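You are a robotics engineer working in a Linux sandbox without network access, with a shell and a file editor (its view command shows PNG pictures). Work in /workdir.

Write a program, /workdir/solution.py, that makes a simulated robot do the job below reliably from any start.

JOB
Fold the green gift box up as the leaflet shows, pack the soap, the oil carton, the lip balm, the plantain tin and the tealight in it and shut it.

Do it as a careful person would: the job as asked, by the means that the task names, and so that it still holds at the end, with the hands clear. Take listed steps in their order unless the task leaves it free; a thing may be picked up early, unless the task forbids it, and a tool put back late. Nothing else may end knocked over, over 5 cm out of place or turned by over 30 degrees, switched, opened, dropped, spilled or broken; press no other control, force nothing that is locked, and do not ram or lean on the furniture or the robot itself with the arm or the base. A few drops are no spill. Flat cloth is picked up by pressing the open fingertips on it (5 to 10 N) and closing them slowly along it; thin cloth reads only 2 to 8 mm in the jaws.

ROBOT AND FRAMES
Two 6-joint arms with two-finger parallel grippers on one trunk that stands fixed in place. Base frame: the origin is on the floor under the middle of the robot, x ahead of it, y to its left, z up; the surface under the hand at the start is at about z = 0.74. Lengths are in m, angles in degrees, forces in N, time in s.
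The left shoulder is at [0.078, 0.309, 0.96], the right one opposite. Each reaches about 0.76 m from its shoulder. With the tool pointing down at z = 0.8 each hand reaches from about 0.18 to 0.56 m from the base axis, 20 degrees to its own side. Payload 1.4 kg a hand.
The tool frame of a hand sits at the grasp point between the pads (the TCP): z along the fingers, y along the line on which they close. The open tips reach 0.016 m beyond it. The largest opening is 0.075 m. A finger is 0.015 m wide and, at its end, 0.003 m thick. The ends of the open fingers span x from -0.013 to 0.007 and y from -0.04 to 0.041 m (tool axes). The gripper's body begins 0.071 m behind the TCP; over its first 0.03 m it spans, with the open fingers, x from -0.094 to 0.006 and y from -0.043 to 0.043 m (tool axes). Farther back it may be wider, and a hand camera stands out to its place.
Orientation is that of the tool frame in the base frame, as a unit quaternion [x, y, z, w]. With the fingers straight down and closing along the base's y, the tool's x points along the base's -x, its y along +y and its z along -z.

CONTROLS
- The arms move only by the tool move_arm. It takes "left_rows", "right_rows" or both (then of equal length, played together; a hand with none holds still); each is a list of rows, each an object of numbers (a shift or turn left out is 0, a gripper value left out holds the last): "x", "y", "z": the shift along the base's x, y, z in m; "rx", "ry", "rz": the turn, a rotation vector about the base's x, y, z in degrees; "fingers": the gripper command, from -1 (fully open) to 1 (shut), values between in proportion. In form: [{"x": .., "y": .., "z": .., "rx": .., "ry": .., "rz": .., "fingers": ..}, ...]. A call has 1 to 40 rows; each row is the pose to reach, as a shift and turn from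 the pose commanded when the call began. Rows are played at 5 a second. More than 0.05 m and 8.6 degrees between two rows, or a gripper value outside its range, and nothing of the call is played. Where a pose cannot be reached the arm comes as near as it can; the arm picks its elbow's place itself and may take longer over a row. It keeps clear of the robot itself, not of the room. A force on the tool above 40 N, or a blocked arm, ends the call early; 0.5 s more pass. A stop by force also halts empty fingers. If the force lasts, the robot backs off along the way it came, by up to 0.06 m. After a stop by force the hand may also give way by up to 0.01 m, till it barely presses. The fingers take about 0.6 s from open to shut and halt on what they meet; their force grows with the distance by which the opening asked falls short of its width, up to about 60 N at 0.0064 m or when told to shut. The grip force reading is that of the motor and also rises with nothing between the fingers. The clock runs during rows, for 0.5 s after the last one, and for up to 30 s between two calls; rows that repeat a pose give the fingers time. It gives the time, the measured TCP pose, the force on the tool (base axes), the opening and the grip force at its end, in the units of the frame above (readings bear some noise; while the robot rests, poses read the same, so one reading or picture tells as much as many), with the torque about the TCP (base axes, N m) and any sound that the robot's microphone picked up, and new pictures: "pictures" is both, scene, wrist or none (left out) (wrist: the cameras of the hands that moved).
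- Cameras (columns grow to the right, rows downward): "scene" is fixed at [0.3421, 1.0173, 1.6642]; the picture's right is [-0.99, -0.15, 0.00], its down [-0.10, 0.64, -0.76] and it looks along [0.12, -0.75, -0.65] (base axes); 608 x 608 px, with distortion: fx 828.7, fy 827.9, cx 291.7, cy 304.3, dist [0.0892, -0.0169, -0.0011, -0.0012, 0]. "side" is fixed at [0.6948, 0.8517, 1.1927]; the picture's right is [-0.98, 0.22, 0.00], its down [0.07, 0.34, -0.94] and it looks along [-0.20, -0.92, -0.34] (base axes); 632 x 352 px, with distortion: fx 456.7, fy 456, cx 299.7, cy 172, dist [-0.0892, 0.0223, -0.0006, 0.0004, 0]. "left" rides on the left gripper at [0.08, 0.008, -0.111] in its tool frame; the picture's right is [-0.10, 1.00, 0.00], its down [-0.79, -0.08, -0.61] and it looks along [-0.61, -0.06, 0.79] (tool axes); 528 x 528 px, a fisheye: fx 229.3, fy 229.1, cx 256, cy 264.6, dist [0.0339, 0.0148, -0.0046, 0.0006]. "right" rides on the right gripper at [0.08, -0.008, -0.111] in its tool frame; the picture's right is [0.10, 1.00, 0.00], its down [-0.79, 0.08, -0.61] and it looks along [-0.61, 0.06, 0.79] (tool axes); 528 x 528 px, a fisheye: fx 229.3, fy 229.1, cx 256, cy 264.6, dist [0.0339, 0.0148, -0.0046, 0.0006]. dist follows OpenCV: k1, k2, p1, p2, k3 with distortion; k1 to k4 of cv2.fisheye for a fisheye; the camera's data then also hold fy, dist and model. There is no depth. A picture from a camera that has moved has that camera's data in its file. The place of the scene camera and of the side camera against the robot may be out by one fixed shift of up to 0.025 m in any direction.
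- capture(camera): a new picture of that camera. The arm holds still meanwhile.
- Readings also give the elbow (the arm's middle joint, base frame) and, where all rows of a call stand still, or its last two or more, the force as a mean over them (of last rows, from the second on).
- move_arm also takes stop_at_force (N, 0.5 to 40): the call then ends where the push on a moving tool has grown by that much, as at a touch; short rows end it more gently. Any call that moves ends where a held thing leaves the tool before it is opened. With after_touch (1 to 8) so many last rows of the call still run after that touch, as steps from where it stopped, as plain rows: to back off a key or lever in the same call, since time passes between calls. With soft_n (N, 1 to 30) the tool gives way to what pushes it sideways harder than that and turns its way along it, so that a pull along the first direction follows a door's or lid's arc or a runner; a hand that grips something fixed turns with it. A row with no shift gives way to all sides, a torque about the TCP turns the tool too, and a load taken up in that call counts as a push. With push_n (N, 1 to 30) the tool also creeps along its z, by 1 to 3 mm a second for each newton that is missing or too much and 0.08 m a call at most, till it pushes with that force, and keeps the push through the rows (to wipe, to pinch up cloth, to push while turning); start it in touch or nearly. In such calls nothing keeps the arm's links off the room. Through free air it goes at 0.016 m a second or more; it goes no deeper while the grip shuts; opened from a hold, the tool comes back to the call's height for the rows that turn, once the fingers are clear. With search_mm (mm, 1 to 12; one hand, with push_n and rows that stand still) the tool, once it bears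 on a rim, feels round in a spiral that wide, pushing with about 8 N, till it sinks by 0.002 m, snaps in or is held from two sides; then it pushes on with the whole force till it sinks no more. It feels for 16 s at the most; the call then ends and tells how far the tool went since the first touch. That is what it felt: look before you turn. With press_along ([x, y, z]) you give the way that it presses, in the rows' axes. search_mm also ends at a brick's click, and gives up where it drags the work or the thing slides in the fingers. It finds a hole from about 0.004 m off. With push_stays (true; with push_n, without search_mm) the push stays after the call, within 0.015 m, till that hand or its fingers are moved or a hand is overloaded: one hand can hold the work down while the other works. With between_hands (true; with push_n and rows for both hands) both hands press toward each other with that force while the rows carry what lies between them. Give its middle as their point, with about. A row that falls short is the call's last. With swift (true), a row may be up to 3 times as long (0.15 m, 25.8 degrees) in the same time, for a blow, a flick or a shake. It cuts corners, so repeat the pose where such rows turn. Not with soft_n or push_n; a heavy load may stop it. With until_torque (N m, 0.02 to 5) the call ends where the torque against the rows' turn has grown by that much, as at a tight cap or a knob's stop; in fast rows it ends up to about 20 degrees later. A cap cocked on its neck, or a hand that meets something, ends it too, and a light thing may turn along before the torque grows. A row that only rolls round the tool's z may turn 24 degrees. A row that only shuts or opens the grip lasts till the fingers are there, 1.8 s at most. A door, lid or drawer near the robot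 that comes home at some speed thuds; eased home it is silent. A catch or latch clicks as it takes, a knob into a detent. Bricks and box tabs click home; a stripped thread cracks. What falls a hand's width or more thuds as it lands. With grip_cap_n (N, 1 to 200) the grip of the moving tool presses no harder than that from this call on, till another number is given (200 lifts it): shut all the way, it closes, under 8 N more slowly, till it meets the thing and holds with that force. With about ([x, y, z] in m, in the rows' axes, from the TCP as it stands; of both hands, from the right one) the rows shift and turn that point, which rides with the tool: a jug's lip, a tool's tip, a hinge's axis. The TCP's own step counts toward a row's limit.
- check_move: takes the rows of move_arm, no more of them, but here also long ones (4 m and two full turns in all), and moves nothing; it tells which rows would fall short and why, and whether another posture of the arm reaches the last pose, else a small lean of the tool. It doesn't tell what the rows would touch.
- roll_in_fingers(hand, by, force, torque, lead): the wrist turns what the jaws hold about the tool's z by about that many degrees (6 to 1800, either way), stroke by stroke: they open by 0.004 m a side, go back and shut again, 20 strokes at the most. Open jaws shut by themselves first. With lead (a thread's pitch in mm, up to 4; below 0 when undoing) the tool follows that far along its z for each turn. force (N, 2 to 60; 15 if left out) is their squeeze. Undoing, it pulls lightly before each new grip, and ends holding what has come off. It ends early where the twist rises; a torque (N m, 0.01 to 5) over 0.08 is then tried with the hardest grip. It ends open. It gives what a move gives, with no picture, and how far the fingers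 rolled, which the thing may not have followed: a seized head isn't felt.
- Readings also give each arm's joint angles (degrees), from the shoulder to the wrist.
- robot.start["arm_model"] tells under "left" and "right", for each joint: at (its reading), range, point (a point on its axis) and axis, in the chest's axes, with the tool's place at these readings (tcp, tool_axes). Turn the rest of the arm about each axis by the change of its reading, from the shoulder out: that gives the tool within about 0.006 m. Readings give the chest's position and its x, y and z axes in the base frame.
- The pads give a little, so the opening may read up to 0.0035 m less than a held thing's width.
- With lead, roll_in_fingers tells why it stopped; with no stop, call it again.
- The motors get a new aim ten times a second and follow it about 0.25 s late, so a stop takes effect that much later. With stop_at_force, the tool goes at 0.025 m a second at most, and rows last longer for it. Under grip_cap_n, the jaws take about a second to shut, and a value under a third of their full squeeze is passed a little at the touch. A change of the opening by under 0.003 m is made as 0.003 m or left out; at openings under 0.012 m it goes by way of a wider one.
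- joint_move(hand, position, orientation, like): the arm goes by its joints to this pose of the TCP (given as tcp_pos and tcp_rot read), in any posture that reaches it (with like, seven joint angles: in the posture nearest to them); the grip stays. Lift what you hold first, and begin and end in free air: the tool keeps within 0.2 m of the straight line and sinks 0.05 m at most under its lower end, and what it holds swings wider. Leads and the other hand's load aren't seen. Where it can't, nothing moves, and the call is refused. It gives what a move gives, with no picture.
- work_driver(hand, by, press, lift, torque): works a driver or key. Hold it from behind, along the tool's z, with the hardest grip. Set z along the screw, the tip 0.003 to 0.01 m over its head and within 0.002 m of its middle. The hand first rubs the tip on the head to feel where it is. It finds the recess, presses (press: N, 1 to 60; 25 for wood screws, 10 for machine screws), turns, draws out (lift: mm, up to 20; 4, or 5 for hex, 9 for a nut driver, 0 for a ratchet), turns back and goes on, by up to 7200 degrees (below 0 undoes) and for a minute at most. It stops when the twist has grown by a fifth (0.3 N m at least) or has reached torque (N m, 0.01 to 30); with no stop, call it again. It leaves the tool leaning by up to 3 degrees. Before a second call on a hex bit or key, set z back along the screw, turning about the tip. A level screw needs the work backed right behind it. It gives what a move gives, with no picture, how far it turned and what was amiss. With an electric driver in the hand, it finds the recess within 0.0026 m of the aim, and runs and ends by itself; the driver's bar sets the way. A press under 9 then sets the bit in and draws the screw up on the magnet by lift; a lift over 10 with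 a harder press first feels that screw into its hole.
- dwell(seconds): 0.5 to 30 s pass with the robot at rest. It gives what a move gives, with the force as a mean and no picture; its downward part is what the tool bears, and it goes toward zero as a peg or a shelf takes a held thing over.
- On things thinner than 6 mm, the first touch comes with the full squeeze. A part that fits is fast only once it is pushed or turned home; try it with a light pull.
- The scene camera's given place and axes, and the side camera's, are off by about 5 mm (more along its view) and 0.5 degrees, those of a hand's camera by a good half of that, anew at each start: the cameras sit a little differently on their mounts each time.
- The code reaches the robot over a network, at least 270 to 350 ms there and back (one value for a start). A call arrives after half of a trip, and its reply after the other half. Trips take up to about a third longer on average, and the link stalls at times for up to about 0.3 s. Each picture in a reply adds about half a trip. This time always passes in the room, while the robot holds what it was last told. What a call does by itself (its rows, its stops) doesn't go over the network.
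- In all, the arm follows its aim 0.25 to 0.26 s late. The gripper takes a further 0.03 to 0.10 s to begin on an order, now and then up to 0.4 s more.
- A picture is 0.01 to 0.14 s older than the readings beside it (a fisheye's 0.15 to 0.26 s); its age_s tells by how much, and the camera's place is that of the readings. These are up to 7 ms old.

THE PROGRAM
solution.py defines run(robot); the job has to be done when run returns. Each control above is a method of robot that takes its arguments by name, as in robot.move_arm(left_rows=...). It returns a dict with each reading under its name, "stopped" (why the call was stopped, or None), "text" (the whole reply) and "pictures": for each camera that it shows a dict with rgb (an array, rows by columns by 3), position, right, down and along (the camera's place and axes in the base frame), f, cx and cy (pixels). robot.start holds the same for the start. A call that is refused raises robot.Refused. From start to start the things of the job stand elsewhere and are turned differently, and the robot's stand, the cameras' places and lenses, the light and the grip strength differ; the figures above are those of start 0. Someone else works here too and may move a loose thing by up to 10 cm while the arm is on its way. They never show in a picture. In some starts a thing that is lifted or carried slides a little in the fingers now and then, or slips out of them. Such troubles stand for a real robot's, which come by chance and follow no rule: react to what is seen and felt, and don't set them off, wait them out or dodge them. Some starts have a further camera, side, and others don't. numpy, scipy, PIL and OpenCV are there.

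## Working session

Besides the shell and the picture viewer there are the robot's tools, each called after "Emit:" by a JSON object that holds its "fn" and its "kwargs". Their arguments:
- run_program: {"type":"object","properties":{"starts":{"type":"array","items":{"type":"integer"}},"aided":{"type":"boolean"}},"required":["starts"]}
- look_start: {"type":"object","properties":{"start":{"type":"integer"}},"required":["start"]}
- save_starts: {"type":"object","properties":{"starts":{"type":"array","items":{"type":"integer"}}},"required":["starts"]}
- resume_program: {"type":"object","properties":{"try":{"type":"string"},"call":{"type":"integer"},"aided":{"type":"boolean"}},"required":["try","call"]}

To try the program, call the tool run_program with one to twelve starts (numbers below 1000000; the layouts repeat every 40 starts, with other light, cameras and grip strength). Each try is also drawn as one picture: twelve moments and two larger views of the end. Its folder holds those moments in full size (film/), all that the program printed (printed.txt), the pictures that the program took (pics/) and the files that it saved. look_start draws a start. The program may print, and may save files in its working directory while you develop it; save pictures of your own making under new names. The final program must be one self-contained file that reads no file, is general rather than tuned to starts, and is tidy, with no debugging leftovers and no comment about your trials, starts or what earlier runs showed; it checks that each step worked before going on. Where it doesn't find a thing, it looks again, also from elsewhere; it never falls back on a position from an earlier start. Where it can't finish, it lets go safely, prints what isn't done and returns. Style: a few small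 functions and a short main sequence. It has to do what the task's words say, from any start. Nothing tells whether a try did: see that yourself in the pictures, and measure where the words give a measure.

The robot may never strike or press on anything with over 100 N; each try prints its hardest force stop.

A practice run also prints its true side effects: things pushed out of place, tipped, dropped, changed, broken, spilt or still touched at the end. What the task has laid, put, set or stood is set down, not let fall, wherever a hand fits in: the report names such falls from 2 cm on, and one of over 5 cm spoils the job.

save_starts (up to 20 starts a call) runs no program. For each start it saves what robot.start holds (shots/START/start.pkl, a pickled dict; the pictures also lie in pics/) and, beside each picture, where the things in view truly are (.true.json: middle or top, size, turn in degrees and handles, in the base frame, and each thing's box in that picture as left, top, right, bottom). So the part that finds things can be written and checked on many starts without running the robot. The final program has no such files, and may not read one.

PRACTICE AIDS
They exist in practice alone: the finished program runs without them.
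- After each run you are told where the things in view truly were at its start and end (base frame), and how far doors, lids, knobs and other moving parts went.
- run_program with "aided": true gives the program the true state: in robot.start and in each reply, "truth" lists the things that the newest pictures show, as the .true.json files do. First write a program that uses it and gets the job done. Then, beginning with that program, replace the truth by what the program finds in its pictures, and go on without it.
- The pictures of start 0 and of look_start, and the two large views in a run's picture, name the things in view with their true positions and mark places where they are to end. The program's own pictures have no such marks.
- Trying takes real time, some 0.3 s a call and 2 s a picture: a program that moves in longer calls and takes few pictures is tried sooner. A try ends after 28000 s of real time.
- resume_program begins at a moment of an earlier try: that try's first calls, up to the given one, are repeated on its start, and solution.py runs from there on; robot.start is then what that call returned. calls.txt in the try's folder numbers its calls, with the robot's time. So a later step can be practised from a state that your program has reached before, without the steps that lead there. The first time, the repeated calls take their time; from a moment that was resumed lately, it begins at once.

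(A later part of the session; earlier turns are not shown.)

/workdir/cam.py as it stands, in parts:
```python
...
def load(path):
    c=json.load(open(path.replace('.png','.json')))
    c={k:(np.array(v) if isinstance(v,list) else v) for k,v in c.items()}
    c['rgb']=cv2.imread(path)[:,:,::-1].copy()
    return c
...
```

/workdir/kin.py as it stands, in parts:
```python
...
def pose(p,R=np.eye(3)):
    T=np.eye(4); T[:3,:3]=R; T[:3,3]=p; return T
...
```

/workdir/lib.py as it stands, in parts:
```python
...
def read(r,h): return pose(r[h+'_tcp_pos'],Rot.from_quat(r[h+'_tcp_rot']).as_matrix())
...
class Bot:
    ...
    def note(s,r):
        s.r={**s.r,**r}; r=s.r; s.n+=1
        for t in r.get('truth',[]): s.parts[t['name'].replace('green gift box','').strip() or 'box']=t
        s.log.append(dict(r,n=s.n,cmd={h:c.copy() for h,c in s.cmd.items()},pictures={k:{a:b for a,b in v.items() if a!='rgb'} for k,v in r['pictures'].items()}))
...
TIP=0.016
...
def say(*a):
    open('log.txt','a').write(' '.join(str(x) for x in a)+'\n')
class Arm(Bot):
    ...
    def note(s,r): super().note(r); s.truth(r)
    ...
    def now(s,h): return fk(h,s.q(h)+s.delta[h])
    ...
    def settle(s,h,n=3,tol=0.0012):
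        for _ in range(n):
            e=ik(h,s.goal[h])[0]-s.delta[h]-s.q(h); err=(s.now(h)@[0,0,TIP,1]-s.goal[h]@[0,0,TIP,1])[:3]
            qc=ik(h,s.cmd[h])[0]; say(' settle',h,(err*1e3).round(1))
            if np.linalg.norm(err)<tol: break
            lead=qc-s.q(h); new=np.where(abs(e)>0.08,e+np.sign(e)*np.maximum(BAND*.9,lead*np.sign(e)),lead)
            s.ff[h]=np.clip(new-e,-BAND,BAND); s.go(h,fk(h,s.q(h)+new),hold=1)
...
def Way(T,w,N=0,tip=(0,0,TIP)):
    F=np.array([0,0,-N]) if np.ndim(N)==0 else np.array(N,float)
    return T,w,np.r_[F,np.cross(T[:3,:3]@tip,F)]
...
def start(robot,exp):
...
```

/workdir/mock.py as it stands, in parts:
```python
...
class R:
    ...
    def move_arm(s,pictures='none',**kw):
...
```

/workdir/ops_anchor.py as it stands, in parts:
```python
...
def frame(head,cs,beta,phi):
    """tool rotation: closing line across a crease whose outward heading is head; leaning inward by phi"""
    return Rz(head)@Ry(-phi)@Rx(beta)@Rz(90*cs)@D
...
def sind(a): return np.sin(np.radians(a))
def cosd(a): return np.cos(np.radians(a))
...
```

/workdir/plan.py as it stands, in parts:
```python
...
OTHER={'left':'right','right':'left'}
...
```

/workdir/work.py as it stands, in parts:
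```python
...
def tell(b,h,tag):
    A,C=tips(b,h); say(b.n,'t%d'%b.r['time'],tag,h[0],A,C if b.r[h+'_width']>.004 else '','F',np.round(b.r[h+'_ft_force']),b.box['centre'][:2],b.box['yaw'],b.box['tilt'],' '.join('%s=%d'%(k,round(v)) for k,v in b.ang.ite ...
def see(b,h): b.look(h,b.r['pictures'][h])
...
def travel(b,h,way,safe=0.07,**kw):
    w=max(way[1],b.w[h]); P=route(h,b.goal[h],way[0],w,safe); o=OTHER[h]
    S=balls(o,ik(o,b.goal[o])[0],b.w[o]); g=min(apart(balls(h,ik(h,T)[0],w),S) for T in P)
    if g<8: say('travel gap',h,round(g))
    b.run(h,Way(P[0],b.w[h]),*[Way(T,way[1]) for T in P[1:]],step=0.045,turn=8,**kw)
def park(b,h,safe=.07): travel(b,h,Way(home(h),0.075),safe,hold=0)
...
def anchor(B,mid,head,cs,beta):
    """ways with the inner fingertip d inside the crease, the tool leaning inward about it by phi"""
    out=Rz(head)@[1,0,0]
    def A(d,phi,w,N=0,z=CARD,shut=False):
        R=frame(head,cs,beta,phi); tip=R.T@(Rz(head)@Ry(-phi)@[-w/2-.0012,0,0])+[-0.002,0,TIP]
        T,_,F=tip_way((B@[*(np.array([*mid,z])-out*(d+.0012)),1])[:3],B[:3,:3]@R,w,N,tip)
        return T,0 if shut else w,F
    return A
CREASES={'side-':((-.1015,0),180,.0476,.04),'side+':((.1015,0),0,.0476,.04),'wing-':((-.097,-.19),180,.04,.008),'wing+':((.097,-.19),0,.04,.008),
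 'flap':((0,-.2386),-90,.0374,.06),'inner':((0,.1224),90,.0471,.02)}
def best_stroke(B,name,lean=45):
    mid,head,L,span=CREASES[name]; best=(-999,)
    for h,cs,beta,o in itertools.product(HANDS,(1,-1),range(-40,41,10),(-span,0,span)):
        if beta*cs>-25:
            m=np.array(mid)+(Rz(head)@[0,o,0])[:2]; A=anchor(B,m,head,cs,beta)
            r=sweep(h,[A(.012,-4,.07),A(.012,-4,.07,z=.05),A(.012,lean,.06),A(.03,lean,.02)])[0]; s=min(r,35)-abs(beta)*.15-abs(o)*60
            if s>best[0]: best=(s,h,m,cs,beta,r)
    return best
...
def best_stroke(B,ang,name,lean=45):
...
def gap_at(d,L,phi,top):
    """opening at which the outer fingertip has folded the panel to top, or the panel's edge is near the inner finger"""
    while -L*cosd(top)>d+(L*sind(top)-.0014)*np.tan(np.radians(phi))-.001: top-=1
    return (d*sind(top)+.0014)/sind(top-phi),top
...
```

Emit:
{"fn": "run_program", "kwargs": {"starts": [24,36,34,28,30,17], "aided": true}}

```text
start 24: the program ran to its end; ended at 739 s after 260 calls; force stops 0; side effects: none; picture: runs/035_start24/film.png
truly, at the start (base frame, m): green gift box middle [0.398, -0.106, 0.741], turned 156.0 degrees; soap middle [0.339, 0.307, 0.75], turned -7.0 degrees; green gift box inside top [0.397, -0.107, 0.743], turned 156.0 degrees; oil carton middle [0.38, -0.518, 0.751], turned 153.0 degrees; lip balm middle [0.389, -0.411, 0.751], turned -65.0 degrees; plantain tin middle [0.345, 0.199, 0.749], turned 168.0 degrees; tealight middle [0.458, 0.235, 0.748], turned -103.0 degrees; green gift box lid middle [0.325, -0.267, 0.741], turned to -0.0 degrees (shut 90.0, open 0.0); green gift box back wall middle [0.361, -0.189, 0.741], turned to -0.0 degrees (shut 90.0, open 0.0); green gift box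 left lid wing middle [0.429, -0.317, 0.741], turned to 0.0 degrees (shut 90.0, open 0.0); green gift box lid flap middle [0.292, -0.342, 0.741], turned to 0.0 degrees (shut 90.0, open 0.0); green gift box right front ear middle [0.321, 0.03, 0.741], turned to -0.0 degrees (shut 90.0, open 0.0); green gift box left back ear middle [0.476, -0.24, 0.741], turned to 0.0 degrees (shut 90.0, open 0.0); green gift box right lid wing middle [0.219, -0.222, 0.741], turned to 0.0 degrees (shut 90.0, open 0.0); green gift box right back ear middle [0.246, -0.137, 0.741], turned to 0.0 degrees (shut 90.0, open 0.0); green gift box right side middle [0.283, -0.054, 0.741], turned to 0.0 degrees (shut 90.0, open 0.0)
truly, at the end (base frame, m): green gift box middle [0.299, -0.133, 0.742], turned 153.0 degrees; soap middle [0.339, 0.307, 0.75], turned -7.0 degrees; green gift box inside top [0.298, -0.134, 0.743], turned 153.0 degrees; oil carton middle [0.38, -0.518, 0.751], turned 153.0 degrees; lip balm middle [0.38, -0.402, 0.751], turned -48.0 degrees; plantain tin middle [0.345, 0.199, 0.749], turned 168.0 degrees; tealight middle [0.458, 0.235, 0.748], turned -103.0 degrees; green gift box left lid wing middle [0.319, -0.346, 0.742], turned to 1.8 degrees (shut 90.0, open 0.0); green gift box left back ear middle [0.369, -0.271, 0.742], turned to 0.3 degrees (shut 90.0, open 0.0); green gift box lid middle [0.217, -0.29, 0.741], turned to 0.0 degrees (shut 90.0, open 0.0); green gift box lid flap middle [0.18, -0.363, 0.742], turned to 2.2 degrees (shut 90.0, open 0.0); green gift box back wall middle [0.257, -0.214, 0.742], turned to -0.0 degrees (shut 90.0, open 0.0); green gift box left side middle [0.411, -0.191, 0.742], turned to 0.8 degrees (shut 90.0, open 0.0);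 green gift box right lid wing middle [0.114, -0.24, 0.742], turned to 0.3 degrees (shut 90.0, open 0.0); green gift box right back ear middle [0.145, -0.156, 0.742], turned to 0.1 degrees (shut 90.0, open 0.0); green gift box left front ear middle [0.453, -0.108, 0.742], turned to 0.4 degrees (shut 90.0, open 0.0)
truly, parts that move: green gift box lid turns from 90 (shut) to 0 (open) degrees: -0 at the start, -0.1 to 0.1 on the way, 0 at the end; green gift box back wall turns from 90 (shut) to 0 (open) degrees: -0 at the start, -0.1 to 0.1 on the way, -0 at the end; green gift box left lid wing turns from 90 (shut) to 0 (open) degrees: 0 at the start, -0.1 to 15.4 on the way, 1.8 at the end; green gift box lid flap turns from 90 (shut) to 0 (open) degrees: 0 at the start, 0 to 15.9 on the way, 2.2 at the end; green gift box right front ear turns from 90 (shut) to 0 (open) degrees: -0 at the start, -0 to 0.2 on the way, 0.1 at the end; green gift box left back ear turns from 90 (shut) to 0 (open) degrees: 0 at the start, 0 to 0.3 on the way, 0.3 at the end; green gift box right lid wing turns from 90 (shut) to 0 (open) degrees: 0 at the start, 0 to 0.4 on the way, 0.3 at the end; green gift box right back ear turns from 90 (shut) to 0 (open) degrees: 0 at the start, 0 to 0.2 on the way, 0.1 at the end

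start 36: the program ran to its end; ended at 835 s after 308 calls; force stops 0; side effects: none; picture: runs/035_start36/film.png
truly, at the start (base frame, m): green gift box middle [0.394, -0.103, 0.741], turned 160.0 degrees; soap middle [0.365, 0.305, 0.75], turned -100.0 degrees; green gift box inside top [0.394, -0.105, 0.743], turned 160.0 degrees; oil carton middle [0.372, -0.458, 0.751], turned -80.0 degrees; lip balm middle [0.388, -0.408, 0.751], turned -90.0 degrees; plantain tin middle [0.292, 0.226, 0.749], turned -100.0 degrees; tealight middle [0.415, 0.19, 0.748], turned 2.0 degrees; green gift box back wall middle [0.363, -0.189, 0.741], turned to -0.0 degrees (shut 90.0, open 0.0); green gift box lid middle [0.334, -0.27, 0.741], turned to -0.0 degrees (shut 90.0, open 0.0); green gift box right back ear middle [0.245, -0.146, 0.741], turned to 0.0 degrees (shut 90.0, open 0.0); green gift box left back ear middle [0.482, -0.231, 0.741], turned to 0.0 degrees (shut 90.0, open 0.0); green gift box right side middle [0.275, -0.061, 0.741], turned to 0.0 degrees (shut 90.0, open 0.0); green gift box right lid wing middle [0.225, -0.234, 0.741], turned to 0.0 degrees (shut 90.0, open 0.0); green gift box left lid wing middle [0.442, -0.312, 0.741], turned to 0.0 degrees (shut 90.0, open 0.0); green gift box left side middle [0.513, -0.146, 0.741], turned to 0.0 degrees (shut 90.0, open 0.0); green gift box right front ear middle [0.307, 0.026, 0.741], turned to -0.0 degrees (shut 90.0, open 0.0)
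truly, at the end (base frame, m): green gift box middle [0.277, -0.03, 0.742], turned 150.0 degrees; soap middle [0.365, 0.305, 0.75], turned -100.0 degrees; green gift box inside top [0.276, -0.031, 0.743], turned 150.0 degrees; oil carton middle [0.372, -0.458, 0.751], turned -80.0 degrees; lip balm middle [0.388, -0.408, 0.751], turned -90.0 degrees; plantain tin middle [0.292, 0.226, 0.749], turned -100.0 degrees; tealight middle [0.415, 0.19, 0.748], turned 2.0 degrees; green gift box left lid wing middle [0.288, -0.243, 0.742], turned to 0.2 degrees (shut 90.0, open 0.0); green gift box left back ear middle [0.342, -0.171, 0.743], turned to 0.6 degrees (shut 90.0, open 0.0); green gift box lid middle [0.189, -0.184, 0.741], turned to 0.0 degrees (shut 90.0, open 0.0); green gift box lid flap middle [0.149, -0.255, 0.742], turned to 0.7 degrees (shut 90.0, open 0.0); green gift box back wall middle [0.232, -0.109, 0.742], turned to 0.0 degrees (shut 90.0, open 0.0); green gift box left side middle [0.387, -0.092, 0.743], turned to 2.7 degrees (shut 90.0, open 0.0); green gift box right lid wing middle [0.088, -0.129, 0.742], turned to 0.3 degrees (shut 90.0, open 0.0); lid middle [0.13, 0.66, 0.974], turned -140.0 degrees; lavender oil bottle middle [0.13, 0.66, 0.94], turned -140.0 degrees
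truly, parts that move: green gift box back wall turns from 90 (shut) to 0 (open) degrees: -0 at the start, -0 to 0.1 on the way, 0 at the end; green gift box lid turns from 90 (shut) to 0 (open) degrees: -0 at the start, -0.2 to 0.1 on the way, 0 at the end; green gift box right back ear turns from 90 (shut) to 0 (open) degrees: 0 at the start, 0 to 0.3 on the way, 0.2 at the end; green gift box left back ear turns from 90 (shut) to 0 (open) degrees: 0 at the start, 0 to 1 on the way, 0.6 at the end; green gift box right side turns from 90 (shut) to 0 (open) degrees: 0 at the start, 0 to 15.6 on the way, 1 at the end; green gift box right lid wing turns from 90 (shut) to 0 (open) degrees: 0 at the start, 0 to 0.4 on the way, 0.3 at the end; green gift box left lid wing turns from 90 (shut) to 0 (open) degrees: 0 at the start, -0.1 to 14.6 on the way, 0.2 at the end; green gift box left side turns from 90 (shut) to 0 (open) degrees: 0 at the start, 0 to 17.2 on the way, 2.7 at the end

start 34: the program ran to its end; ended at 768 s after 272 calls; force stops 2, the hardest at 47 N; side effects: none; picture: runs/035_start34/film.png
truly, at the start (base frame, m): green gift box middle [0.405, 0.019, 0.741], turned 167.0 degrees; soap middle [0.338, 0.381, 0.75], turned -9.0 degrees; green gift box inside top [0.405, 0.017, 0.743], turned 167.0 degrees; oil carton middle [0.383, -0.374, 0.751], turned -83.0 degrees; lip balm middle [0.336, -0.292, 0.751], turned 177.0 degrees; plantain tin middle [0.372, 0.285, 0.749], turned -25.0 degrees; tealight middle [0.435, 0.294, 0.748], turned -90.0 degrees; green gift box right back ear middle [0.262, -0.04, 0.741], turned to 0.0 degrees (shut 90.0, open 0.0); green gift box right lid wing middle [0.251, -0.13,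 0.741], turned to 0.0 degrees (shut 90.0, open 0.0); green gift box right front ear middle [0.304, 0.138, 0.741], turned to -0.0 degrees (shut 90.0, open 0.0); green gift box back wall middle [0.384, -0.07, 0.741], turned to -0.0 degrees (shut 90.0, open 0.0); green gift box right side middle [0.282, 0.048, 0.741], turned to 0.0 degrees (shut 90.0, open 0.0); green gift box lid middle [0.364, -0.154, 0.741], turned to 0.0 degrees (shut 90.0, open 0.0); green gift box wall top middle [0.433, 0.134, 0.741], turned to -0.0 degrees (shut 90.0, open 0.0); green gift box front wall middle [0.426, 0.107, 0.741], turned to -0.0 degrees (shut 90.0, open 0.0); green gift box inner wall middle [0.439, 0.161, 0.741], turned to 0.0 degrees (shut 90.0, open 0.0)
truly, at the end (base frame, m): green gift box middle [0.415, 0.016, 0.742], turned 164.0 degrees; soap middle [0.338, 0.381, 0.75], turned -9.0 degrees; green gift box inside top [0.415, 0.014, 0.743], turned 164.0 degrees; oil carton middle [0.383, -0.374, 0.751], turned -83.0 degrees; lip balm middle [0.35, -0.321, 0.751], turned 177.0 degrees; plantain tin middle [0.372, 0.285, 0.749], turned -25.0 degrees; tealight middle [0.435, 0.294, 0.748], turned -90.0 degrees; green gift box left lid wing middle [0.477, -0.189, 0.742], turned to 2.2 degrees (shut 90.0, open 0.0); green gift box left back ear middle [0.512, -0.106, 0.743], turned to 0.2 degrees (shut 90.0, open 0.0); green gift box lid middle [0.367, -0.155, 0.741], turned to 0.0 degrees (shut 90.0, open 0.0); green gift box lid flap middle [0.344, -0.233, 0.742], turned to 2.1 degrees (shut 90.0, open 0.0); green gift box back wall middle [0.39, -0.072, 0.741], turned to 0.0 degrees (shut 90.0, open 0.0); green gift box left side middle [0.537, -0.019, 0.743], turned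 to 2.7 degrees (shut 90.0, open 0.0); green gift box right lid wing middle [0.255, -0.126, 0.742], turned to 2.4 degrees (shut 90.0, open 0.0); green gift box right back ear middle [0.269, -0.037, 0.743], turned to 0.0 degrees (shut 90.0, open 0.0); green gift box left front ear middle [0.562, 0.07, 0.743], turned to 0.1 degrees (shut 90.0, open 0.0)
truly, parts that move: green gift box right back ear turns from 90 (shut) to 0 (open) degrees: 0 at the start, 0 to 0.1 on the way, 0 at the end; green gift box right lid wing turns from 90 (shut) to 0 (open) degrees: 0 at the start, 0 to 16.9 on the way, 2.4 at the end; green gift box right front ear turns from 90 (shut) to 0 (open) degrees: -0 at the start, -0 to -0 on the way, 0 at the end; green gift box back wall turns from 90 (shut) to 0 (open) degrees: -0 at the start, -0.1 to 0.1 on the way, 0 at the end; green gift box right side turns from 90 (shut) to 0 (open) degrees: 0 at the start, 0 to 17.7 on the way, 2.9 at the end; green gift box lid turns from 90 (shut) to 0 (open) degrees: 0 at the start, -0.1 to 0.1 on the way, 0 at the end; green gift box wall top turns from 90 (shut) to 0 (open) degrees: -0 at the start, -0.5 to 8.8 on the way, 1.3 at the end; green gift box front wall turns from 90 (shut) to 0 (open) degrees: -0 at the start, -0.2 to 0.2 on the way, -0.1 at the end

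start 28: the program ran to its end; ended at 875 s after 304 calls; force stops 0; side effects: none; picture: runs/035_start28/film.png
truly, at the start (base frame, m): green gift box middle [0.413, -0.029, 0.741], turned 174.0 degrees; soap middle [0.339, 0.358, 0.75], turned 12.0 degrees; green gift box inside top [0.413, -0.031, 0.743], turned 174.0 degrees; oil carton middle [0.376, -0.43, 0.751], turned -76.0 degrees; lip balm middle [0.392, -0.36, 0.751], turned -109.0 degrees; plantain tin middle [0.314, 0.284, 0.749], turned 90.0 degrees; tealight middle [0.443, 0.277, 0.748], turned -121.0 degrees; green gift box lid middle [0.395, -0.205, 0.741], turned to -0.0 degrees (shut 90.0, open 0.0); green gift box back wall middle [0.404, -0.12, 0.741], turned to -0.0 degrees (shut 90.0, open 0.0); green gift box right lid wing middle [0.28, -0.196, 0.741], turned to 0.0 degrees (shut 90.0, open 0.0); green gift box right back ear middle [0.279, -0.106, 0.741], turned to 0.0 degrees (shut 90.0, open 0.0); green gift box inner wall middle [0.428, 0.117, 0.741], turned to -0.0 degrees (shut 90.0, open 0.0); green gift box lid flap middle [0.387, -0.286, 0.741], turned to 0.0 degrees (shut 90.0, open 0.0); green gift box right front ear middle [0.297, 0.076, 0.741], turned to -0.0 degrees (shut 90.0, open 0.0); green gift box wall top middle [0.425, 0.09, 0.741], turned to -0.0 degrees (shut 90.0, open 0.0); green gift box front wall middle [0.422, 0.062, 0.741], turned to -0.0 degrees (shut 90.0, open 0.0)
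truly, at the end (base frame, m): green gift box middle [0.438, -0.034, 0.742], turned 169.0 degrees; soap middle [0.339, 0.358, 0.75], turned 12.0 degrees; green gift box inside top [0.438, -0.035, 0.743], turned 169.0 degrees; oil carton middle [0.376, -0.43, 0.751], turned -76.0 degrees; lip balm middle [0.392, -0.36, 0.751], turned -109.0 degrees; plantain tin middle [0.314, 0.284, 0.749], turned 90.0 degrees; tealight middle [0.443, 0.277, 0.748], turned -121.0 degrees; green gift box left lid wing middle [0.516, -0.233, 0.742], turned to 2.2 degrees (shut 90.0, open 0.0); green gift box left back ear middle [0.544, -0.147, 0.742], turned to 0.3 degrees (shut 90.0, open 0.0); green gift box lid middle [0.404, -0.207, 0.742], turned to -0.0 degrees (shut 90.0, open 0.0); green gift box lid flap middle [0.388, -0.287, 0.742], turned to 2.8 degrees (shut 90.0, open 0.0); green gift box back wall middle [0.421, -0.123, 0.742], turned to 0.0 degrees (shut 90.0, open 0.0); green gift box left side middle [0.562, -0.058, 0.742], turned to 1.9 degrees (shut 90.0, open 0.0); green gift box right lid wing middle [0.29, -0.188, 0.742], turned to 2.3 degrees (shut 90.0, open 0.0); green gift box right back ear middle [0.297, -0.098, 0.743], turned to 0.2 degrees (shut 90.0, open 0.0); green gift box left front ear middle [0.58, 0.033, 0.742], turned to 0.2 degrees (shut 90.0, open 0.0)
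truly, parts that move: green gift box lid turns from 90 (shut) to 0 (open) degrees: -0 at the start, -0.1 to 0.1 on the way, -0 at the end; green gift box back wall turns from 90 (shut) to 0 (open) degrees: -0 at the start, -0.1 to 0.2 on the way, 0 at the end; green gift box right lid wing turns from 90 (shut) to 0 (open) degrees: 0 at the start, 0 to 16.9 on the way, 2.3 at the end; green gift box right back ear turns from 90 (shut) to 0 (open) degrees: 0 at the start, 0 to 0.4 on the way, 0.2 at the end; green gift box inner wall turns from 90 (shut) to 0 (open) degrees: -0 at the start, -0.1 to 11.9 on the way, 0.6 at the end; green gift box lid flap turns from 90 (shut) to 0 (open) degrees: 0 at the start, -0.1 to 16.8 on the way, 2.8 at the end; green gift box right front ear turns from 90 (shut) to 0 (open) degrees: -0 at the start, -0 to 0.1 on the way, 0.1 at the end; green gift box wall top turns from 90 (shut) to 0 (open) degrees: -0 at the start, -0.6 to 8.1 on the way, -0.5 at the end

start 30: the program ran to its end; ended at 898 s after 321 calls; force stops 0; side effects: none; picture: runs/035_start30/film.png
truly, at the start (base frame, m): green gift box middle [0.381, 0.021, 0.741], turned 174.0 degrees; soap middle [0.387, 0.396, 0.75], turned -95.0 degrees; green gift box inside top [0.381, 0.019, 0.743], turned 174.0 degrees; oil carton middle [0.372, -0.371, 0.751], turned -89.0 degrees; lip balm middle [0.363, -0.308, 0.751], turned -113.0 degrees; plantain tin middle [0.368, 0.312, 0.749], turned 64.0 degrees; tealight middle [0.44, 0.316, 0.748], turned -73.0 degrees; green gift box right back ear middle [0.247, -0.057, 0.741], turned to 0.0 degrees (shut 90.0, open 0.0); green gift box right side middle [0.255, 0.033, 0.741], turned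 to 0.0 degrees (shut 90.0, open 0.0); green gift box right lid wing middle [0.249, -0.147, 0.741], turned to 0.0 degrees (shut 90.0, open 0.0); green gift box back wall middle [0.372, -0.07, 0.741], turned to -0.0 degrees (shut 90.0, open 0.0); green gift box lid middle [0.364, -0.156, 0.741], turned to -0.0 degrees (shut 90.0, open 0.0); green gift box right front ear middle [0.264, 0.125, 0.741], turned to -0.0 degrees (shut 90.0, open 0.0); green gift box lid flap middle [0.356, -0.237, 0.741], turned to 0.0 degrees (shut 90.0, open 0.0); green gift box front wall middle [0.39, 0.112, 0.741], turned to -0.0 degrees (shut 90.0, open 0.0); green gift box inner wall middle [0.395, 0.167, 0.741], turned to -0.0 degrees (shut 90.0, open 0.0)
truly, at the end (base frame, m): green gift box middle [0.397, -0.009, 0.742], turned 177.0 degrees; soap middle [0.387, 0.396, 0.75], turned -95.0 degrees; green gift box inside top [0.397, -0.011, 0.743], turned 177.0 degrees; oil carton middle [0.372, -0.371, 0.751], turned -89.0 degrees; lip balm middle [0.369, -0.311, 0.751], turned -20.0 degrees; plantain tin middle [0.368, 0.312, 0.749], turned 64.0 degrees; tealight middle [0.44, 0.316, 0.748], turned -73.0 degrees; green gift box left lid wing middle [0.502, -0.195, 0.742], turned to 1.2 degrees (shut 90.0, open 0.0); green gift box left back ear middle [0.518, -0.107, 0.742], turned to 0.4 degrees (shut 90.0, open 0.0); green gift box lid middle [0.387, -0.186, 0.741], turned to 0.0 degrees (shut 90.0, open 0.0); green gift box lid flap middle [0.383, -0.267, 0.742], turned to 2.7 degrees (shut 90.0, open 0.0); green gift box back wall middle [0.392, -0.1, 0.742], turned to -0.0 degrees (shut 90.0, open 0.0); green gift box left side middle [0.523, -0.016, 0.742], turned to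 0.1 degrees (shut 90.0, open 0.0); green gift box right lid wing middle [0.272, -0.182, 0.742], turned to 2.9 degrees (shut 90.0, open 0.0); green gift box right back ear middle [0.267, -0.092, 0.742], turned to 0.0 degrees (shut 90.0, open 0.0); green gift box left front ear middle [0.529, 0.076, 0.742], turned to 0.3 degrees (shut 90.0, open 0.0)
truly, parts that move: green gift box right back ear turns from 90 (shut) to 0 (open) degrees: 0 at the start, 0 to 0.1 on the way, 0 at the end; green gift box right side turns from 90 (shut) to 0 (open) degrees: 0 at the start, 0 to 15 on the way, 1.1 at the end; green gift box right lid wing turns from 90 (shut) to 0 (open) degrees: 0 at the start, 0 to 18.3 on the way, 2.9 at the end; green gift box back wall turns from 90 (shut) to 0 (open) degrees: -0 at the start, -0.1 to 0.1 on the way, -0 at the end; green gift box lid turns from 90 (shut) to 0 (open) degrees: -0 at the start, -0.2 to 0.1 on the way, 0 at the end; green gift box right front ear turns from 90 (shut) to 0 (open) degrees: -0 at the start, -0 to 0.4 on the way, 0.3 at the end; green gift box lid flap turns from 90 (shut) to 0 (open) degrees: 0 at the start, 0 to 15.8 on the way, 2.7 at the end; green gift box front wall turns from 90 (shut) to 0 (open) degrees: -0 at the start, -0.2 to 0.3 on the way, -0.1 at the end

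start 17: the program ran to its end; ended at 809 s after 279 calls; force stops 1, the hardest at 40 N; side effects: none; picture: runs/035_start17/film.png
truly, at the start (base frame, m): green gift box middle [0.38, -0.008, 0.741], turned -177.0 degrees; soap middle [0.382, 0.375, 0.75], turned -3.0 degrees; green gift box inside top [0.38, -0.01, 0.743], turned -177.0 degrees; oil carton middle [0.304, -0.481, 0.751], turned -119.0 degrees; lip balm middle [0.398, -0.369, 0.751], turned 54.0 degrees; plantain tin middle [0.309, 0.232, 0.749], turned 159.0 degrees; tealight middle [0.422, 0.267, 0.748], turned -64.0 degrees; green gift box lid middle [0.39, -0.185, 0.741], turned to -0.0 degrees (shut 90.0, open 0.0); green gift box inner wall middle [0.372, 0.138, 0.741], turned to -0.0 degrees (shut 90.0, open 0.0); green gift box wall top middle [0.373, 0.111, 0.741], turned to -0.0 degrees (shut 90.0, open 0.0); green gift box back wall middle [0.385, -0.099, 0.741], turned to -0.0 degrees (shut 90.0, open 0.0); green gift box right front ear middle [0.249, 0.077, 0.741], turned to -0.0 degrees (shut 90.0, open 0.0); green gift box front wall middle [0.375, 0.083, 0.741], turned to -0.0 degrees (shut 90.0, open 0.0); green gift box right lid wing middle [0.275, -0.195, 0.741], turned to 0.0 degrees (shut 90.0, open 0.0); green gift box lid flap middle [0.395, -0.267, 0.741], turned to 0.0 degrees (shut 90.0, open 0.0); green gift box right back ear middle [0.26, -0.106, 0.741], turned to 0.0 degrees (shut 90.0, open 0.0)
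truly, at the end (base frame, m): green gift box middle [0.38, -0.035, 0.742], turned -171.0 degrees; soap middle [0.382, 0.375, 0.75], turned -3.0 degrees; green gift box inside top [0.38, -0.037, 0.743], turned -171.0 degrees; oil carton middle [0.304, -0.481, 0.751], turned -119.0 degrees; lip balm middle [0.398, -0.369, 0.751], turned 54.0 degrees; plantain tin middle [0.309, 0.232, 0.749], turned 159.0 degrees; tealight middle [0.422, 0.267, 0.748], turned -64.0 degrees; green gift box left lid wing middle [0.522, -0.195, 0.743], turned to 3.8 degrees (shut 90.0, open 0.0); green gift box left back ear middle [0.519, -0.105, 0.742], turned to 0.4 degrees (shut 90.0, open 0.0); green gift box lid middle [0.408, -0.21, 0.741], turned to 0.0 degrees (shut 90.0, open 0.0); green gift box lid flap middle [0.421, -0.291, 0.743], turned to 3.2 degrees (shut 90.0, open 0.0); green gift box back wall middle [0.394, -0.125, 0.742], turned to -0.0 degrees (shut 90.0, open 0.0); green gift box left side middle [0.505, -0.015, 0.742], turned to 0.4 degrees (shut 90.0, open 0.0); green gift box right lid wing middle [0.295, -0.231, 0.742], turned to 3.0 degrees (shut 90.0, open 0.0); green gift box right back ear middle [0.27, -0.145, 0.743], turned to 0.2 degrees (shut 90.0, open 0.0); box leaflet middle [0.743, -0.032, 0.873], turned -86.0 degrees
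truly, parts that move: green gift box lid turns from 90 (shut) to 0 (open) degrees: -0 at the start, -0.2 to 0.2 on the way, 0 at the end; green gift box inner wall turns from 90 (shut) to 0 (open) degrees: -0 at the start, -0.2 to 11.8 on the way, 0.5 at the end; green gift box wall top turns from 90 (shut) to 0 (open) degrees: -0 at the start, -0.6 to 9.1 on the way, -0.4 at the end; green gift box back wall turns from 90 (shut) to 0 (open) degrees: -0 at the start, -0.3 to 0.2 on the way, -0 at the end; green gift box right front ear turns from 90 (shut) to 0 (open) degrees: -0 at the start, -0.1 to -0 on the way, -0.1 at the end; green gift box front wall turns from 90 (shut) to 0 (open) degrees: -0 at the start, -0.3 to 0.5 on the way, -0 at the end; green gift box right lid wing turns from 90 (shut) to 0 (open) degrees: 0 at the start, -0.4 to 18 on the way, 3 at the end; green gift box lid flap turns from 90 (shut) to 0 (open) degrees: 0 at the start, 0 to 17.3 on the way, 3.2 at the end
```

```bash
cd /workdir; cat > /tmp/tr.py <<'E'
import json,glob,sys,numpy as np
T=[dict(json.loads(l),s=int(f.split('start')[1].split('/')[0])) for r in sys.argv[1:] for f in glob.glob(f'/workdir/runs/{r}_*/trials.txt') for l in open(f)]
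print(len(T),'errors',[(t['name'],t['N'],t['No'],t['err'][:50]) for t in T if 'err' in t][:8])
T=[t for t in T if 'a2' in t]
for t in T: t['ok']=(t['a2']+(t['ang'].get('top',0) if t['name']=='inner' else 0))>6
def by(k,bins=None,T=T):
    v=[t[k] for t in T]
    if bins is None: G={x:[t['ok'] for t in T if t[k]==x] for x in sorted(set(v))}
    else: G={f'{a}-{b}':[t['ok'] for t in T if a<=t[k]<b] for a,b in zip(bins,bins[1:])}
    print(k,'  '.join(f'{g}: {sum(o)}/{len(o)}' for g,o in G.items()))
if __name__=='__main__':
  for al in (0,1):
    S=[t for t in T if t['align']==al]; print('align',al,sum(t['ok'] for t in S),len(S))
    for k in ('name','cs','h','n','s'): by(k,T=S)
    by('beta',[-40,-25,-5,5,25,41],S); by('d',[3,6,9,12,15,19],S); by('N',[8,11,14,17,21],S); by('No',[2,4,7,10,13],S); by('cap',[3,5,7,10,14,23],S); by('reach',[.1,.25,.35,.45,.6],S)
E
python3 /tmp/tr.py 035
```

```text
274 errors [('flap', 17, 9, 'stopstopped in row 8 (right hand): the force'), ('flap', 18, 7, 'stopstopped in row 2 (right hand): the force'), ('flap', 18, 4, 'stopNone'), ('flap', 11, 5, 'stopstopped in row 4 (right hand): the force'), ('wing-', 15, 4, 'stopNone')]
align 0 61 113
name flap: 5/13  inner: 22/31  side+: 8/21  side-: 16/23  wing+: 6/16  wing-: 4/9
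cs -1: 34/61  1: 27/52
h left: 25/34  right: 36/79
n 2: 19/36  4: 24/43  8: 18/34
s 17: 12/18  24: 9/18  28: 8/13  30: 12/26  34: 6/13  36: 14/25
beta -40--25: 0/0  -25--5: 11/19  -5-5: 31/49  5-25: 15/33  25-41: 4/12
d 3-6: 14/26  6-9: 18/29  9-12: 11/20  12-15: 9/17  15-19: 9/21
N 8-11: 10/28  11-14: 9/23  14-17: 14/26  17-21: 28/36
No 2-4: 11/18  4-7: 16/39  7-10: 20/30  10-13: 14/26
cap 3-5: 9/23  5-7: 14/24  7-10: 8/16  10-14: 16/26  14-23: 14/24
reach 0.1-0.25: 4/16  0.25-0.35: 10/17  0.35-0.45: 36/55  0.45-0.6: 11/25
align 1 82 156
name flap: 12/22  inner: 25/29  side+: 19/38  side-: 13/22  wing+: 9/32  wing-: 4/13
cs -1: 41/74  1: 41/82
h left: 30/35  right: 52/121
n 2: 39/60  4: 22/51  8: 21/45
s 17: 14/25  24: 13/23  28: 22/34  30: 7/24  34: 15/26  36: 11/24
beta -40--25: 0/0  -25--5: 14/31  -5-5: 25/40  5-25: 35/62  25-41: 8/23
d 3-6: 15/31  6-9: 20/31  9-12: 22/33  12-15: 16/32  15-19: 9/29
N 8-11: 14/29  11-14: 19/38  14-17: 20/36  17-21: 29/53
No 2-4: 3/19  4-7: 20/44  7-10: 32/52  10-13: 27/41
cap 3-5: 18/35  5-7: 21/34  7-10: 10/21  10-14: 16/27  14-23: 17/39
reach 0.1-0.25: 2/15  0.25-0.35: 21/42  0.35-0.45: 35/54  0.45-0.6: 24/45
```

```bash
cd /workdir; cat > /tmp/an.py <<'E'
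import sys; sys.path.insert(0,'/tmp')
from tr import *
Ls={'side':47.6,'wing':40,'flap':37.4,'inne':47.1}
for t in T:
    t['over']=t['w1']-Ls[t['name'][:4]]; t['close']=t['w0']-t['w1']; t['ds1']=t['s1']-t['s0']; t['c2']=t['w1']-t['w2']; t['ds2']=t['s2']-t['s1']
by('over',[-50,-20,-10,-6,-3,0,3,6,10,20]); by('close',[-1,1,2,4,6,10,15,20,60]); by('ds1',[-9,-1,1,2,4,8,30]); by('s0',[-9,-1,1,2,4,8,30],[t for t in T if t['align']])
from scipy.optimize import minimize
for al in (0,1):
    S=[t for t in T if t['align']==al]; ks=['d','N','No','lcap','ln','ab','reach','left','cs']
    for t in S: t.update(lcap=np.log(t['cap']),ln=np.log(t['n']),ab=abs(t['beta']),left=t['h']=='left')
    X=np.array([[t[k] for k in ks] for t in S],float); X=np.c_[np.ones(len(X)),(X-X.mean(0))/X.std(0)]; y=np.array([t['ok'] for t in S])
    r=minimize(lambda w:(np.logaddexp(0,X@w)-y*(X@w)).sum()+.1*w@w,np.zeros(X.shape[1])); print(al,dict(zip(['c']+ks,r.x.round(2).tolist())))
for t in sorted(T,key=lambda t:(t['ok'],t['align']))[::5]: print(int(t['ok']),t['name'],t['align'],'d%.0f N%d No%d cap%d n%d'%(t['d'],t['N'],t['No'],t['cap'],t['n']),'s',t['s0'],t['s1'],t['s2'],'w-L %.0f %.0f %.0f'%tuple(t[k]-Ls[t['name'][:4]] for k in ('w0','w1','w2')),'g',t['g1'],t['g2'],'a',t['a1'],t['a2'],'z',sorted(round(p[2]) for p in t['tips']))
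E
python3 /tmp/an.py 035
```

```text
274 errors [('flap', 17, 9, 'stopstopped in row 8 (right hand): the force'), ('flap', 18, 7, 'stopstopped in row 2 (right hand): the force'), ('flap', 18, 4, 'stopNone'), ('flap', 11, 5, 'stopstopped in row 4 (right hand): the force'), ('wing-', 15, 4, 'stopNone')]
over -50--20: 0/14  -20--10: 1/5  -10--6: 3/12  -6--3: 15/24  -3-0: 21/31  0-3: 35/49  3-6: 24/42  6-10: 25/43  10-20: 19/49
close -1-1: 1/9  1-2: 21/28  2-4: 30/55  4-6: 23/44  6-10: 44/69  10-15: 16/34  15-20: 6/11  20-60: 2/17
ds1 -9--1: 6/12  -1-1: 121/223  1-2: 10/18  2-4: 6/12  4-8: 0/2  8-30: 0/2
s0 -9--1: 0/0  -1-1: 35/72  1-2: 25/49  2-4: 18/27  4-8: 4/8  8-30: 0/0
0 {'c': 0.23, 'd': -0.49, 'N': 0.97, 'No': 0.12, 'lcap': -0.04, 'ln': 0.05, 'ab': -0.5, 'reach': 0.39, 'left': 0.53, 'cs': 0.1}
1 {'c': 0.2, 'd': -0.3, 'N': 0.32, 'No': 0.64, 'lcap': -0.15, 'ln': -0.34, 'ab': -0.37, 'reach': 0.39, 'left': 0.65, 'cs': -0.09}
0 side+ 0 d10 N10 No11 cap21 n2 s 0.0 -0.9 -1.9 w-L 10 -9 -20 g 17.5 0.1 a 3.1 0.0 z [7, 13]
0 side- 0 d3 N11 No6 cap3 n4 s 0.0 0.9 0.0 w-L 3 -14 -28 g 1.8 0.1 a -0.1 0.0 z [4, 8]
0 flap 0 d17 N13 No4 cap20 n4 s -1.3 -1.3 0.0 w-L 18 14 2 g 16.3 0.0 a 2.1 0.7 z [3, 12]
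0 side+ 0 d6 N11 No3 cap3 n8 s -1.1 -1.1 -4.0 w-L 6 6 -12 g 3.5 0.7 a 0.1 0.0 z [1, 7]
0 wing+ 0 d13 N11 No5 cap3 n2 s 0.0 0.0 1.9 w-L 14 14 14 g 4.9 0.0 a 0.4 0.1 z [2, 11]
0 inner 0 d12 N16 No11 cap3 n8 s -1.0 -1.0 -3.2 w-L 12 12 -11 g 1.7 0.0 a -0.1 0.9 z [1, 8]
0 flap 0 d9 N16 No9 cap6 n8 s -1.1 -2.1 -2.0 w-L 10 7 2 g 6.7 0.0 a 0.3 1.2 z [1, 8]
0 wing+ 0 d15 N8 No4 cap3 n8 s -0.0 -0.0 -2.0 w-L 15 12 -4 g 3.2 0.0 a 0.5 0.7 z [2, 8]
0 wing+ 0 d17 N19 No6 cap7 n8 s 0.0 0.0 -1.0 w-L 17 13 -2 g 5.6 0.1 a 2.3 2.0 z [2, 9]
0 side- 0 d6 N15 No3 cap4 n8 s -0.9 0.0 -3.2 w-L 6 3 -13 g 3.3 0.0 a 1.0 1.5 z [3, 10]
0 wing+ 0 d11 N13 No6 cap5 n4 s -0.4 -0.4 -0.4 w-L 12 7 2 g 6.9 0.0 a 0.1 0.1 z [3, 10]
0 side+ 1 d13 N18 No4 cap4 n8 s 0.0 -1.0 -5.0 w-L 13 4 -23 g 3.5 0.2 a 0.6 1.4 z [4, 9]
0 side- 1 d14 N16 No8 cap4 n4 s 4.1 5.1 6.1 w-L 14 8 -6 g 3.6 0.1 a 1.4 1.7 z [0, 10]
0 wing+ 1 d15 N14 No11 cap19 n8 s 1.3 0.4 1.3 w-L 14 -27 -40 g 3.3 8.7 a -0.1 -0.0 z [2, 2]
0 side+ 1 d7 N8 No3 cap7 n4 s 1.8 17.2 19.4 w-L 7 -48 -48 g 3.0 2.3 a -0.0 -0.0 z [3, 3]
0 wing- 1 d9 N10 No10 cap3 n2 s 0.0 0.0 -1.0 w-L 9 3 -16 g 1.7 0.1 a -0.3 0.2 z [6, 11]
0 side+ 1 d18 N12 No8 cap10 n4 s 1.0 0.0 -1.0 w-L 19 12 -2 g 8.0 0.0 a 0.3 0.4 z [1, 10]
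0 side- 1 d18 N12 No2 cap3 n4 s 0.0 1.2 -4.1 w-L 16 8 -15 g 4.5 0.0 a 1.8 0.9 z [1, 9]
0 side+ 1 d11 N10 No10 cap7 n4 s 0.0 0.0 -1.9 w-L 11 3 -8 g 8.3 0.0 a 0.3 0.3 z [6, 14]
0 wing+ 1 d10 N14 No4 cap8 n4 s 0.0 0.0 -0.3 w-L 10 5 -6 g 7.7 0.1 a 1.3 2.2 z [1, 8]
0 flap 1 d12 N18 No9 cap18 n4 s 0.0 0.0 -0.9 w-L 12 9 -9 g 14.0 0.2 a 0.3 0.1 z [1, 7]
0 side- 1 d16 N19 No3 cap6 n8 s 2.0 2.0 0.0 w-L 15 13 -3 g 5.3 0.1 a 1.0 1.2 z [0, 9]
0 side+ 1 d7 N17 No6 cap15 n8 s 2.0 1.0 0.0 w-L 7 -8 -31 g 8.9 0.0 a 1.7 0.0 z [4, 7]
0 flap 1 d5 N20 No10 cap10 n4 s 1.9 1.9 1.9 w-L 4 0 -2 g 10.4 0.0 a 0.2 0.1 z [2, 8]
0 side- 1 d14 N14 No8 cap5 n4 s 0.0 0.0 -1.9 w-L 14 12 -2 g 4.5 0.1 a 0.5 0.9 z [3, 13]
0 wing+ 1 d8 N16 No3 cap19 n4 s 0.0 2.7 4.4 w-L 8 -40 -40 g 28.1 27.8 a -0.0 -0.0 z [2, 2]
1 side+ 0 d15 N18 No12 cap12 n8 s -1.0 -2.0 -2.0 w-L 14 13 10 g 10.1 10.2 a 0.1 16.1 z [4, 15]
1 side- 0 d7 N13 No6 cap4 n4 s -1.3 -1.3 -1.3 w-L 6 4 4 g 6.1 3.2 a 0.7 14.6 z [3, 13]
1 side+ 0 d8 N16 No8 cap20 n4 s -0.9 0.0 0.0 w-L 7 -2 -2 g 16.9 16.9 a 2.1 14.7 z [3, 11]
1 side- 0 d17 N19 No11 cap3 n4 s -2.0 -2.0 -2.0 w-L 16 15 15 g 6.9 3.4 a 0.8 16.9 z [0, 11]
1 wing- 0 d5 N9 No2 cap4 n2 s -1.0 -1.0 -0.0 w-L 5 3 3 g 7.2 4.7 a 0.5 15.8 z [5, 14]
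1 inner 0 d10 N20 No5 cap19 n4 s -1.2 -2.2 -2.2 w-L 10 8 6 g 15.2 10.3 a 0.5 8.1 z [2, 12]
1 wing+ 0 d4 N17 No2 cap5 n4 s -0.3 -1.2 -1.2 w-L 4 2 2 g 4.7 3.7 a 0.5 14.5 z [0, 8]
1 wing+ 0 d11 N16 No6 cap13 n4 s -1.0 0.0 0.0 w-L 11 0 -3 g 7.9 10.6 a 1.9 15.9 z [1, 8]
1 inner 0 d7 N8 No8 cap5 n8 s -2.0 -2.0 -2.0 w-L 7 5 5 g 7.5 5.8 a 0.6 7.3 z [4, 14]
1 side+ 0 d8 N15 No10 cap9 n4 s -1.0 -1.0 -1.0 w-L 8 6 5 g 8.1 6.0 a 0.7 15.5 z [3, 13]
1 wing+ 0 d4 N10 No7 cap4 n4 s -0.9 -0.9 -0.9 w-L 4 3 2 g 6.7 5.5 a 0.5 14.6 z [2, 10]
1 inner 0 d15 N19 No4 cap7 n8 s -1.2 -2.2 -2.2 w-L 15 12 12 g 7.9 4.7 a -0.1 7.5 z [1, 12]
1 side- 1 d7 N17 No12 cap10 n2 s 1.0 1.0 1.0 w-L 7 2 2 g 8.5 6.4 a 0.7 14.2 z [-1, 8]
1 inner 1 d11 N12 No11 cap9 n4 s 1.0 1.0 1.0 w-L 11 -1 -1 g 7.8 5.8 a 0.3 9.7 z [0, 9]
1 wing+ 1 d11 N11 No9 cap9 n2 s 2.1 1.1 2.1 w-L 12 2 2 g 9.5 6.9 a 0.6 15.3 z [1, 9]
1 side+ 1 d8 N13 No12 cap8 n4 s 0.0 -1.0 -1.0 w-L 8 2 1 g 11.3 6.8 a 1.2 15.1 z [6, 15]
1 side+ 1 d6 N17 No9 cap14 n2 s 0.0 0.0 0.0 w-L 6 -1 -1 g 11.8 10.2 a 0.2 13.3 z [3, 12]
1 inner 1 d8 N14 No11 cap4 n4 s 0.9 1.3 1.3 w-L 8 -2 -2 g 6.1 5.0 a 2.2 10.2 z [1, 10]
1 inner 1 d14 N9 No8 cap7 n8 s 2.2 2.2 2.2 w-L 14 9 9 g 8.5 5.7 a 0.4 7.5 z [2, 12]
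1 inner 1 d8 N8 No9 cap3 n2 s 0.0 0.0 1.0 w-L 8 -5 -5 g 6.3 6.3 a 1.8 10.1 z [3, 12]
1 wing+ 1 d13 N18 No12 cap5 n8 s 2.0 2.0 2.0 w-L 13 -1 -1 g 6.2 4.6 a 1.5 15.1 z [0, 8]
1 wing- 1 d16 N19 No7 cap13 n2 s 2.0 2.0 2.0 w-L 16 10 10 g 12.5 8.0 a 1.2 18.0 z [1, 12]
1 flap 1 d13 N14 No9 cap11 n8 s 0.0 0.0 0.0 w-L 13 10 10 g 14.4 10.8 a 0.2 17.1 z [4, 13]
1 wing- 1 d14 N13 No4 cap12 n2 s 1.0 0.0 1.0 w-L 13 -0 -3 g 7.2 9.2 a 2.5 15.5 z [1, 9]
1 inner 1 d10 N15 No12 cap5 n2 s 0.0 -1.0 -1.0 w-L 10 3 3 g 8.8 4.5 a 0.1 8.3 z [1, 10]
1 inner 1 d4 N19 No7 cap3 n2 s 1.1 2.1 2.1 w-L 4 1 0 g 6.1 5.0 a 0.2 8.6 z [4, 12]
1 side+ 1 d9 N17 No4 cap3 n2 s 0.0 0.0 0.0 w-L 9 4 3 g 5.0 3.2 a 0.4 14.2 z [3, 12]
1 side+ 1 d14 N12 No9 cap6 n4 s 1.2 1.2 1.2 w-L 13 9 8 g 8.1 5.2 a 1.6 17.2 z [4, 14]
```

```bash
cd /workdir; cat > steps.py <<'E'
from work import *
import json
def resync(b,h):
    b.cmd[h]=read(b.r,h); b.load[h]=np.zeros(6); b.ff[h]=np.zeros(6); b.w[h]=.075
    for k in range(3):
        try: b.note(b.robot.move_arm(**{h+'_rows':[dict(z=z,fingers=-1) for z in (.01,.025,.045,.06)]},pictures='none',grip_cap_n=200))
        except b.robot.Refused as e: say('refused',str(e)[:80])
        if b.r[h+'_tcp_pos'][2]>.82: break
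    T=pose([0,0,.005])@read(b.r,h)
    b.note(b.robot.joint_move(hand=h,position=T[:3,3].tolist(),orientation=Rot.from_matrix(T[:3,:3]).as_quat().tolist())); b.cmd[h]=T; b.goal[h]=b.now(h)
def grip(B,mid,head,cs,beta):
    out=Rz(head)@[1,0,0]
    def A(x,z,phi,w,side,Ni=0,No=0,H=0,ask=None):
        R=frame(head,cs,beta,phi); tp=lambda g:R.T@(Rz(head)@Ry(-phi)@[g*w/2,0,0])+[-0.002,0,TIP]
        p=(B@[*(np.array([*mid,z])+out*x),1])[:3]; Rw=B[:3,:3]@R; T=pose(p-Rw@tp(side),Rw)
        return T,w if ask is None else ask,Way(T,w,Ni,tp(-1))[2]+Way(T,w,B[:3,:3]@(-H*out-[0,0,No]),tp(1))[2]
    return A
def first_lift(b,h,A,L,d=.006,N=17,No=13,lean=45):
    w=L+d; p0=-np.degrees(CARD/w); x=L-.003; xa=x-w
    b.run(h,A(L+.006,.02,-9,w,1),A(L+.006,.008,-9,w,1),step=.012,hold=0,grip_cap_n=200); b.settle(h,1)
    b.run(h,A(L+.006,.004,-9,w,1),A(L+.006,0,-9,w,1),A(L+.006,0,-9,w,1,0,3),*[A(y,0,-9,w,1,0,3,2) for y in (L+.003,L,x)],A(x,0,-6,w,1,0,3),A(x,0,p0,w,1,0,3),A(x,0,p0,w,1,N*.55,No),hold=0); b.w[h]=0
    b.run(h,A(xa,CARD,p0,w,-1,N*.55,No,ask=0),hold=1,grip_cap_n=8)
    b.run(h,A(xa,CARD,p0,w,-1,N,0,ask=0),*[A(xa,CARD,p,w-.002,-1,N,ask=0) for p in np.linspace(p0,lean,8)[1:]],turn=8,hold=1)
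    tell(b,h,' lift w%.1f g%.1f'%(b.r[h+'_width']*1e3,b.r[h+'_gripper_force'])); b.w[h]=b.r[h+'_width']
    return xa
def squash(b,h,A,L,th,top,N=18,lean=45):
    s=L*sind(th); d=min(.068-L*cosd(th),.9*L); w0=min(.075,d+L*cosd(th)+.012); a=lambda phi,w,n=N,z=CARD:A(-d,z,phi,w,-1,n)
    b.run(h,a(0,w0,0,s+.015),a(0,w0,0,.011),step=.012,hold=0,grip_cap_n=200); b.settle(h,1)
    ways=[a(0,w0,0,.007),a(0,w0,0),a(0,w0,2),a(0,w0)]
    for phi in np.linspace(0,lean,8):
        rho=np.degrees(np.arcsin(min((s+d*sind(phi))/L,1))); ways.append(a(phi,d*cosd(phi)+L*cosd(rho)-.002))
    w1=d*cosd(lean)+L*cosd(rho)-.002; w2,t=gap_at(d,L,lean,top)
    b.run(h,*ways,*[a(lean,w) for w in np.linspace(w1,w2,7)[1:]],turn=8,hold=2,grip_cap_n=10)
    tell(b,h,' squash d%.0f to%d w%.1f/%.1f g%.1f'%(d*1e3,t,b.r[h+'_width']*1e3,w2*1e3,b.r[h+'_gripper_force']))
    return -d
def crease(b,name,rest=85,top=165,lean=45):
    _,head,L,_=CREASES[name]; _,h,mid,cs,beta,r=best_stroke(b.B,b.ang,name,lean); say('plan',name,h,mid,cs,beta,round(r))
    if r<3: return
    if b.goal[OTHER[h]][2,3]<.93: park(b,OTHER[h])
    travel(b,h,anchor(b.B,mid,head,cs,beta)(.025,0,.075,z=.05),hold=2,pic='wrist')
    for k in range(8):
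        see(b,h); th=b.ang[name]+(b.ang['top'] if name=='inner' else 0); tell(b,h,' rest')
        if th>=rest: return
        A=grip(b.B.copy(),mid,head,cs,beta)
        try:
            xa=first_lift(b,h,A,L) if th<9 else squash(b,h,A,L,th,top)
            b.run(h,A(xa,CARD,lean,.075,-1,12),A(xa,CARD,lean-8,.075,-1,4),A(xa,.008,20,.075,-1),A(xa,.02,10,.075,-1),A(-.03,L+.015,0,.075,-1),turn=8,hold=2,pic='wrist',grip_cap_n=200)
        except Exception as e:
            say('fail',str(e)[:60],str(b.r['stopped'])[:60]); resync(b,h); travel(b,h,A(-.03,L+.015,0,.075,-1),hold=2,pic='wrist')
E
cat > solution.py <<'E'
import sys; sys.path.insert(0,'/workdir')
from steps import *
def run(robot): start(robot,exp)
def exp(b):
    park(b,'left'); park(b,'right')
    crease(b,'flap',90,175); crease(b,'wing-',85,170); crease(b,'wing+',85,170)
    crease(b,'side-',80); crease(b,'side+',80); crease(b,'inner',12)
    park(b,'left'); park(b,'right')
E
python3 mock.py 34 | tail -12;python3 mock.py 28 | tail -12
```

```text
time 350.3000000000001 calls 123
plan flap right [-0.03   -0.2386] 1 0 30
plan wing- right [-0.097 -0.19 ] -1 0 30
plan wing+ right [ 0.097 -0.19 ] 1 0 30
plan side- right [-0.1015 -0.04  ] -1 -10 27
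margin right 0.648527717039201
margin right 2.7320459288742995
plan side+ right [ 0.1015 -0.02  ] 1 20 25
margin right -4.6847112717181005
margin right -3.0503866004407687
plan inner left [0.     0.1224] -1 -10 29

time 350.3000000000001 calls 123
plan flap right [ 0.     -0.2386] 1 0 30
plan wing- right [-0.097 -0.19 ] -1 -10 25
plan wing+ right [ 0.097 -0.19 ] 1 0 30
plan side- right [-0.1015  0.    ] -1 -20 26
plan side+ right [ 0.1015 -0.04  ] 1 20 26
margin right -4.152178371049531
margin right -2.5030045077221175
plan inner left [0.     0.1224] -1 -20 26
```

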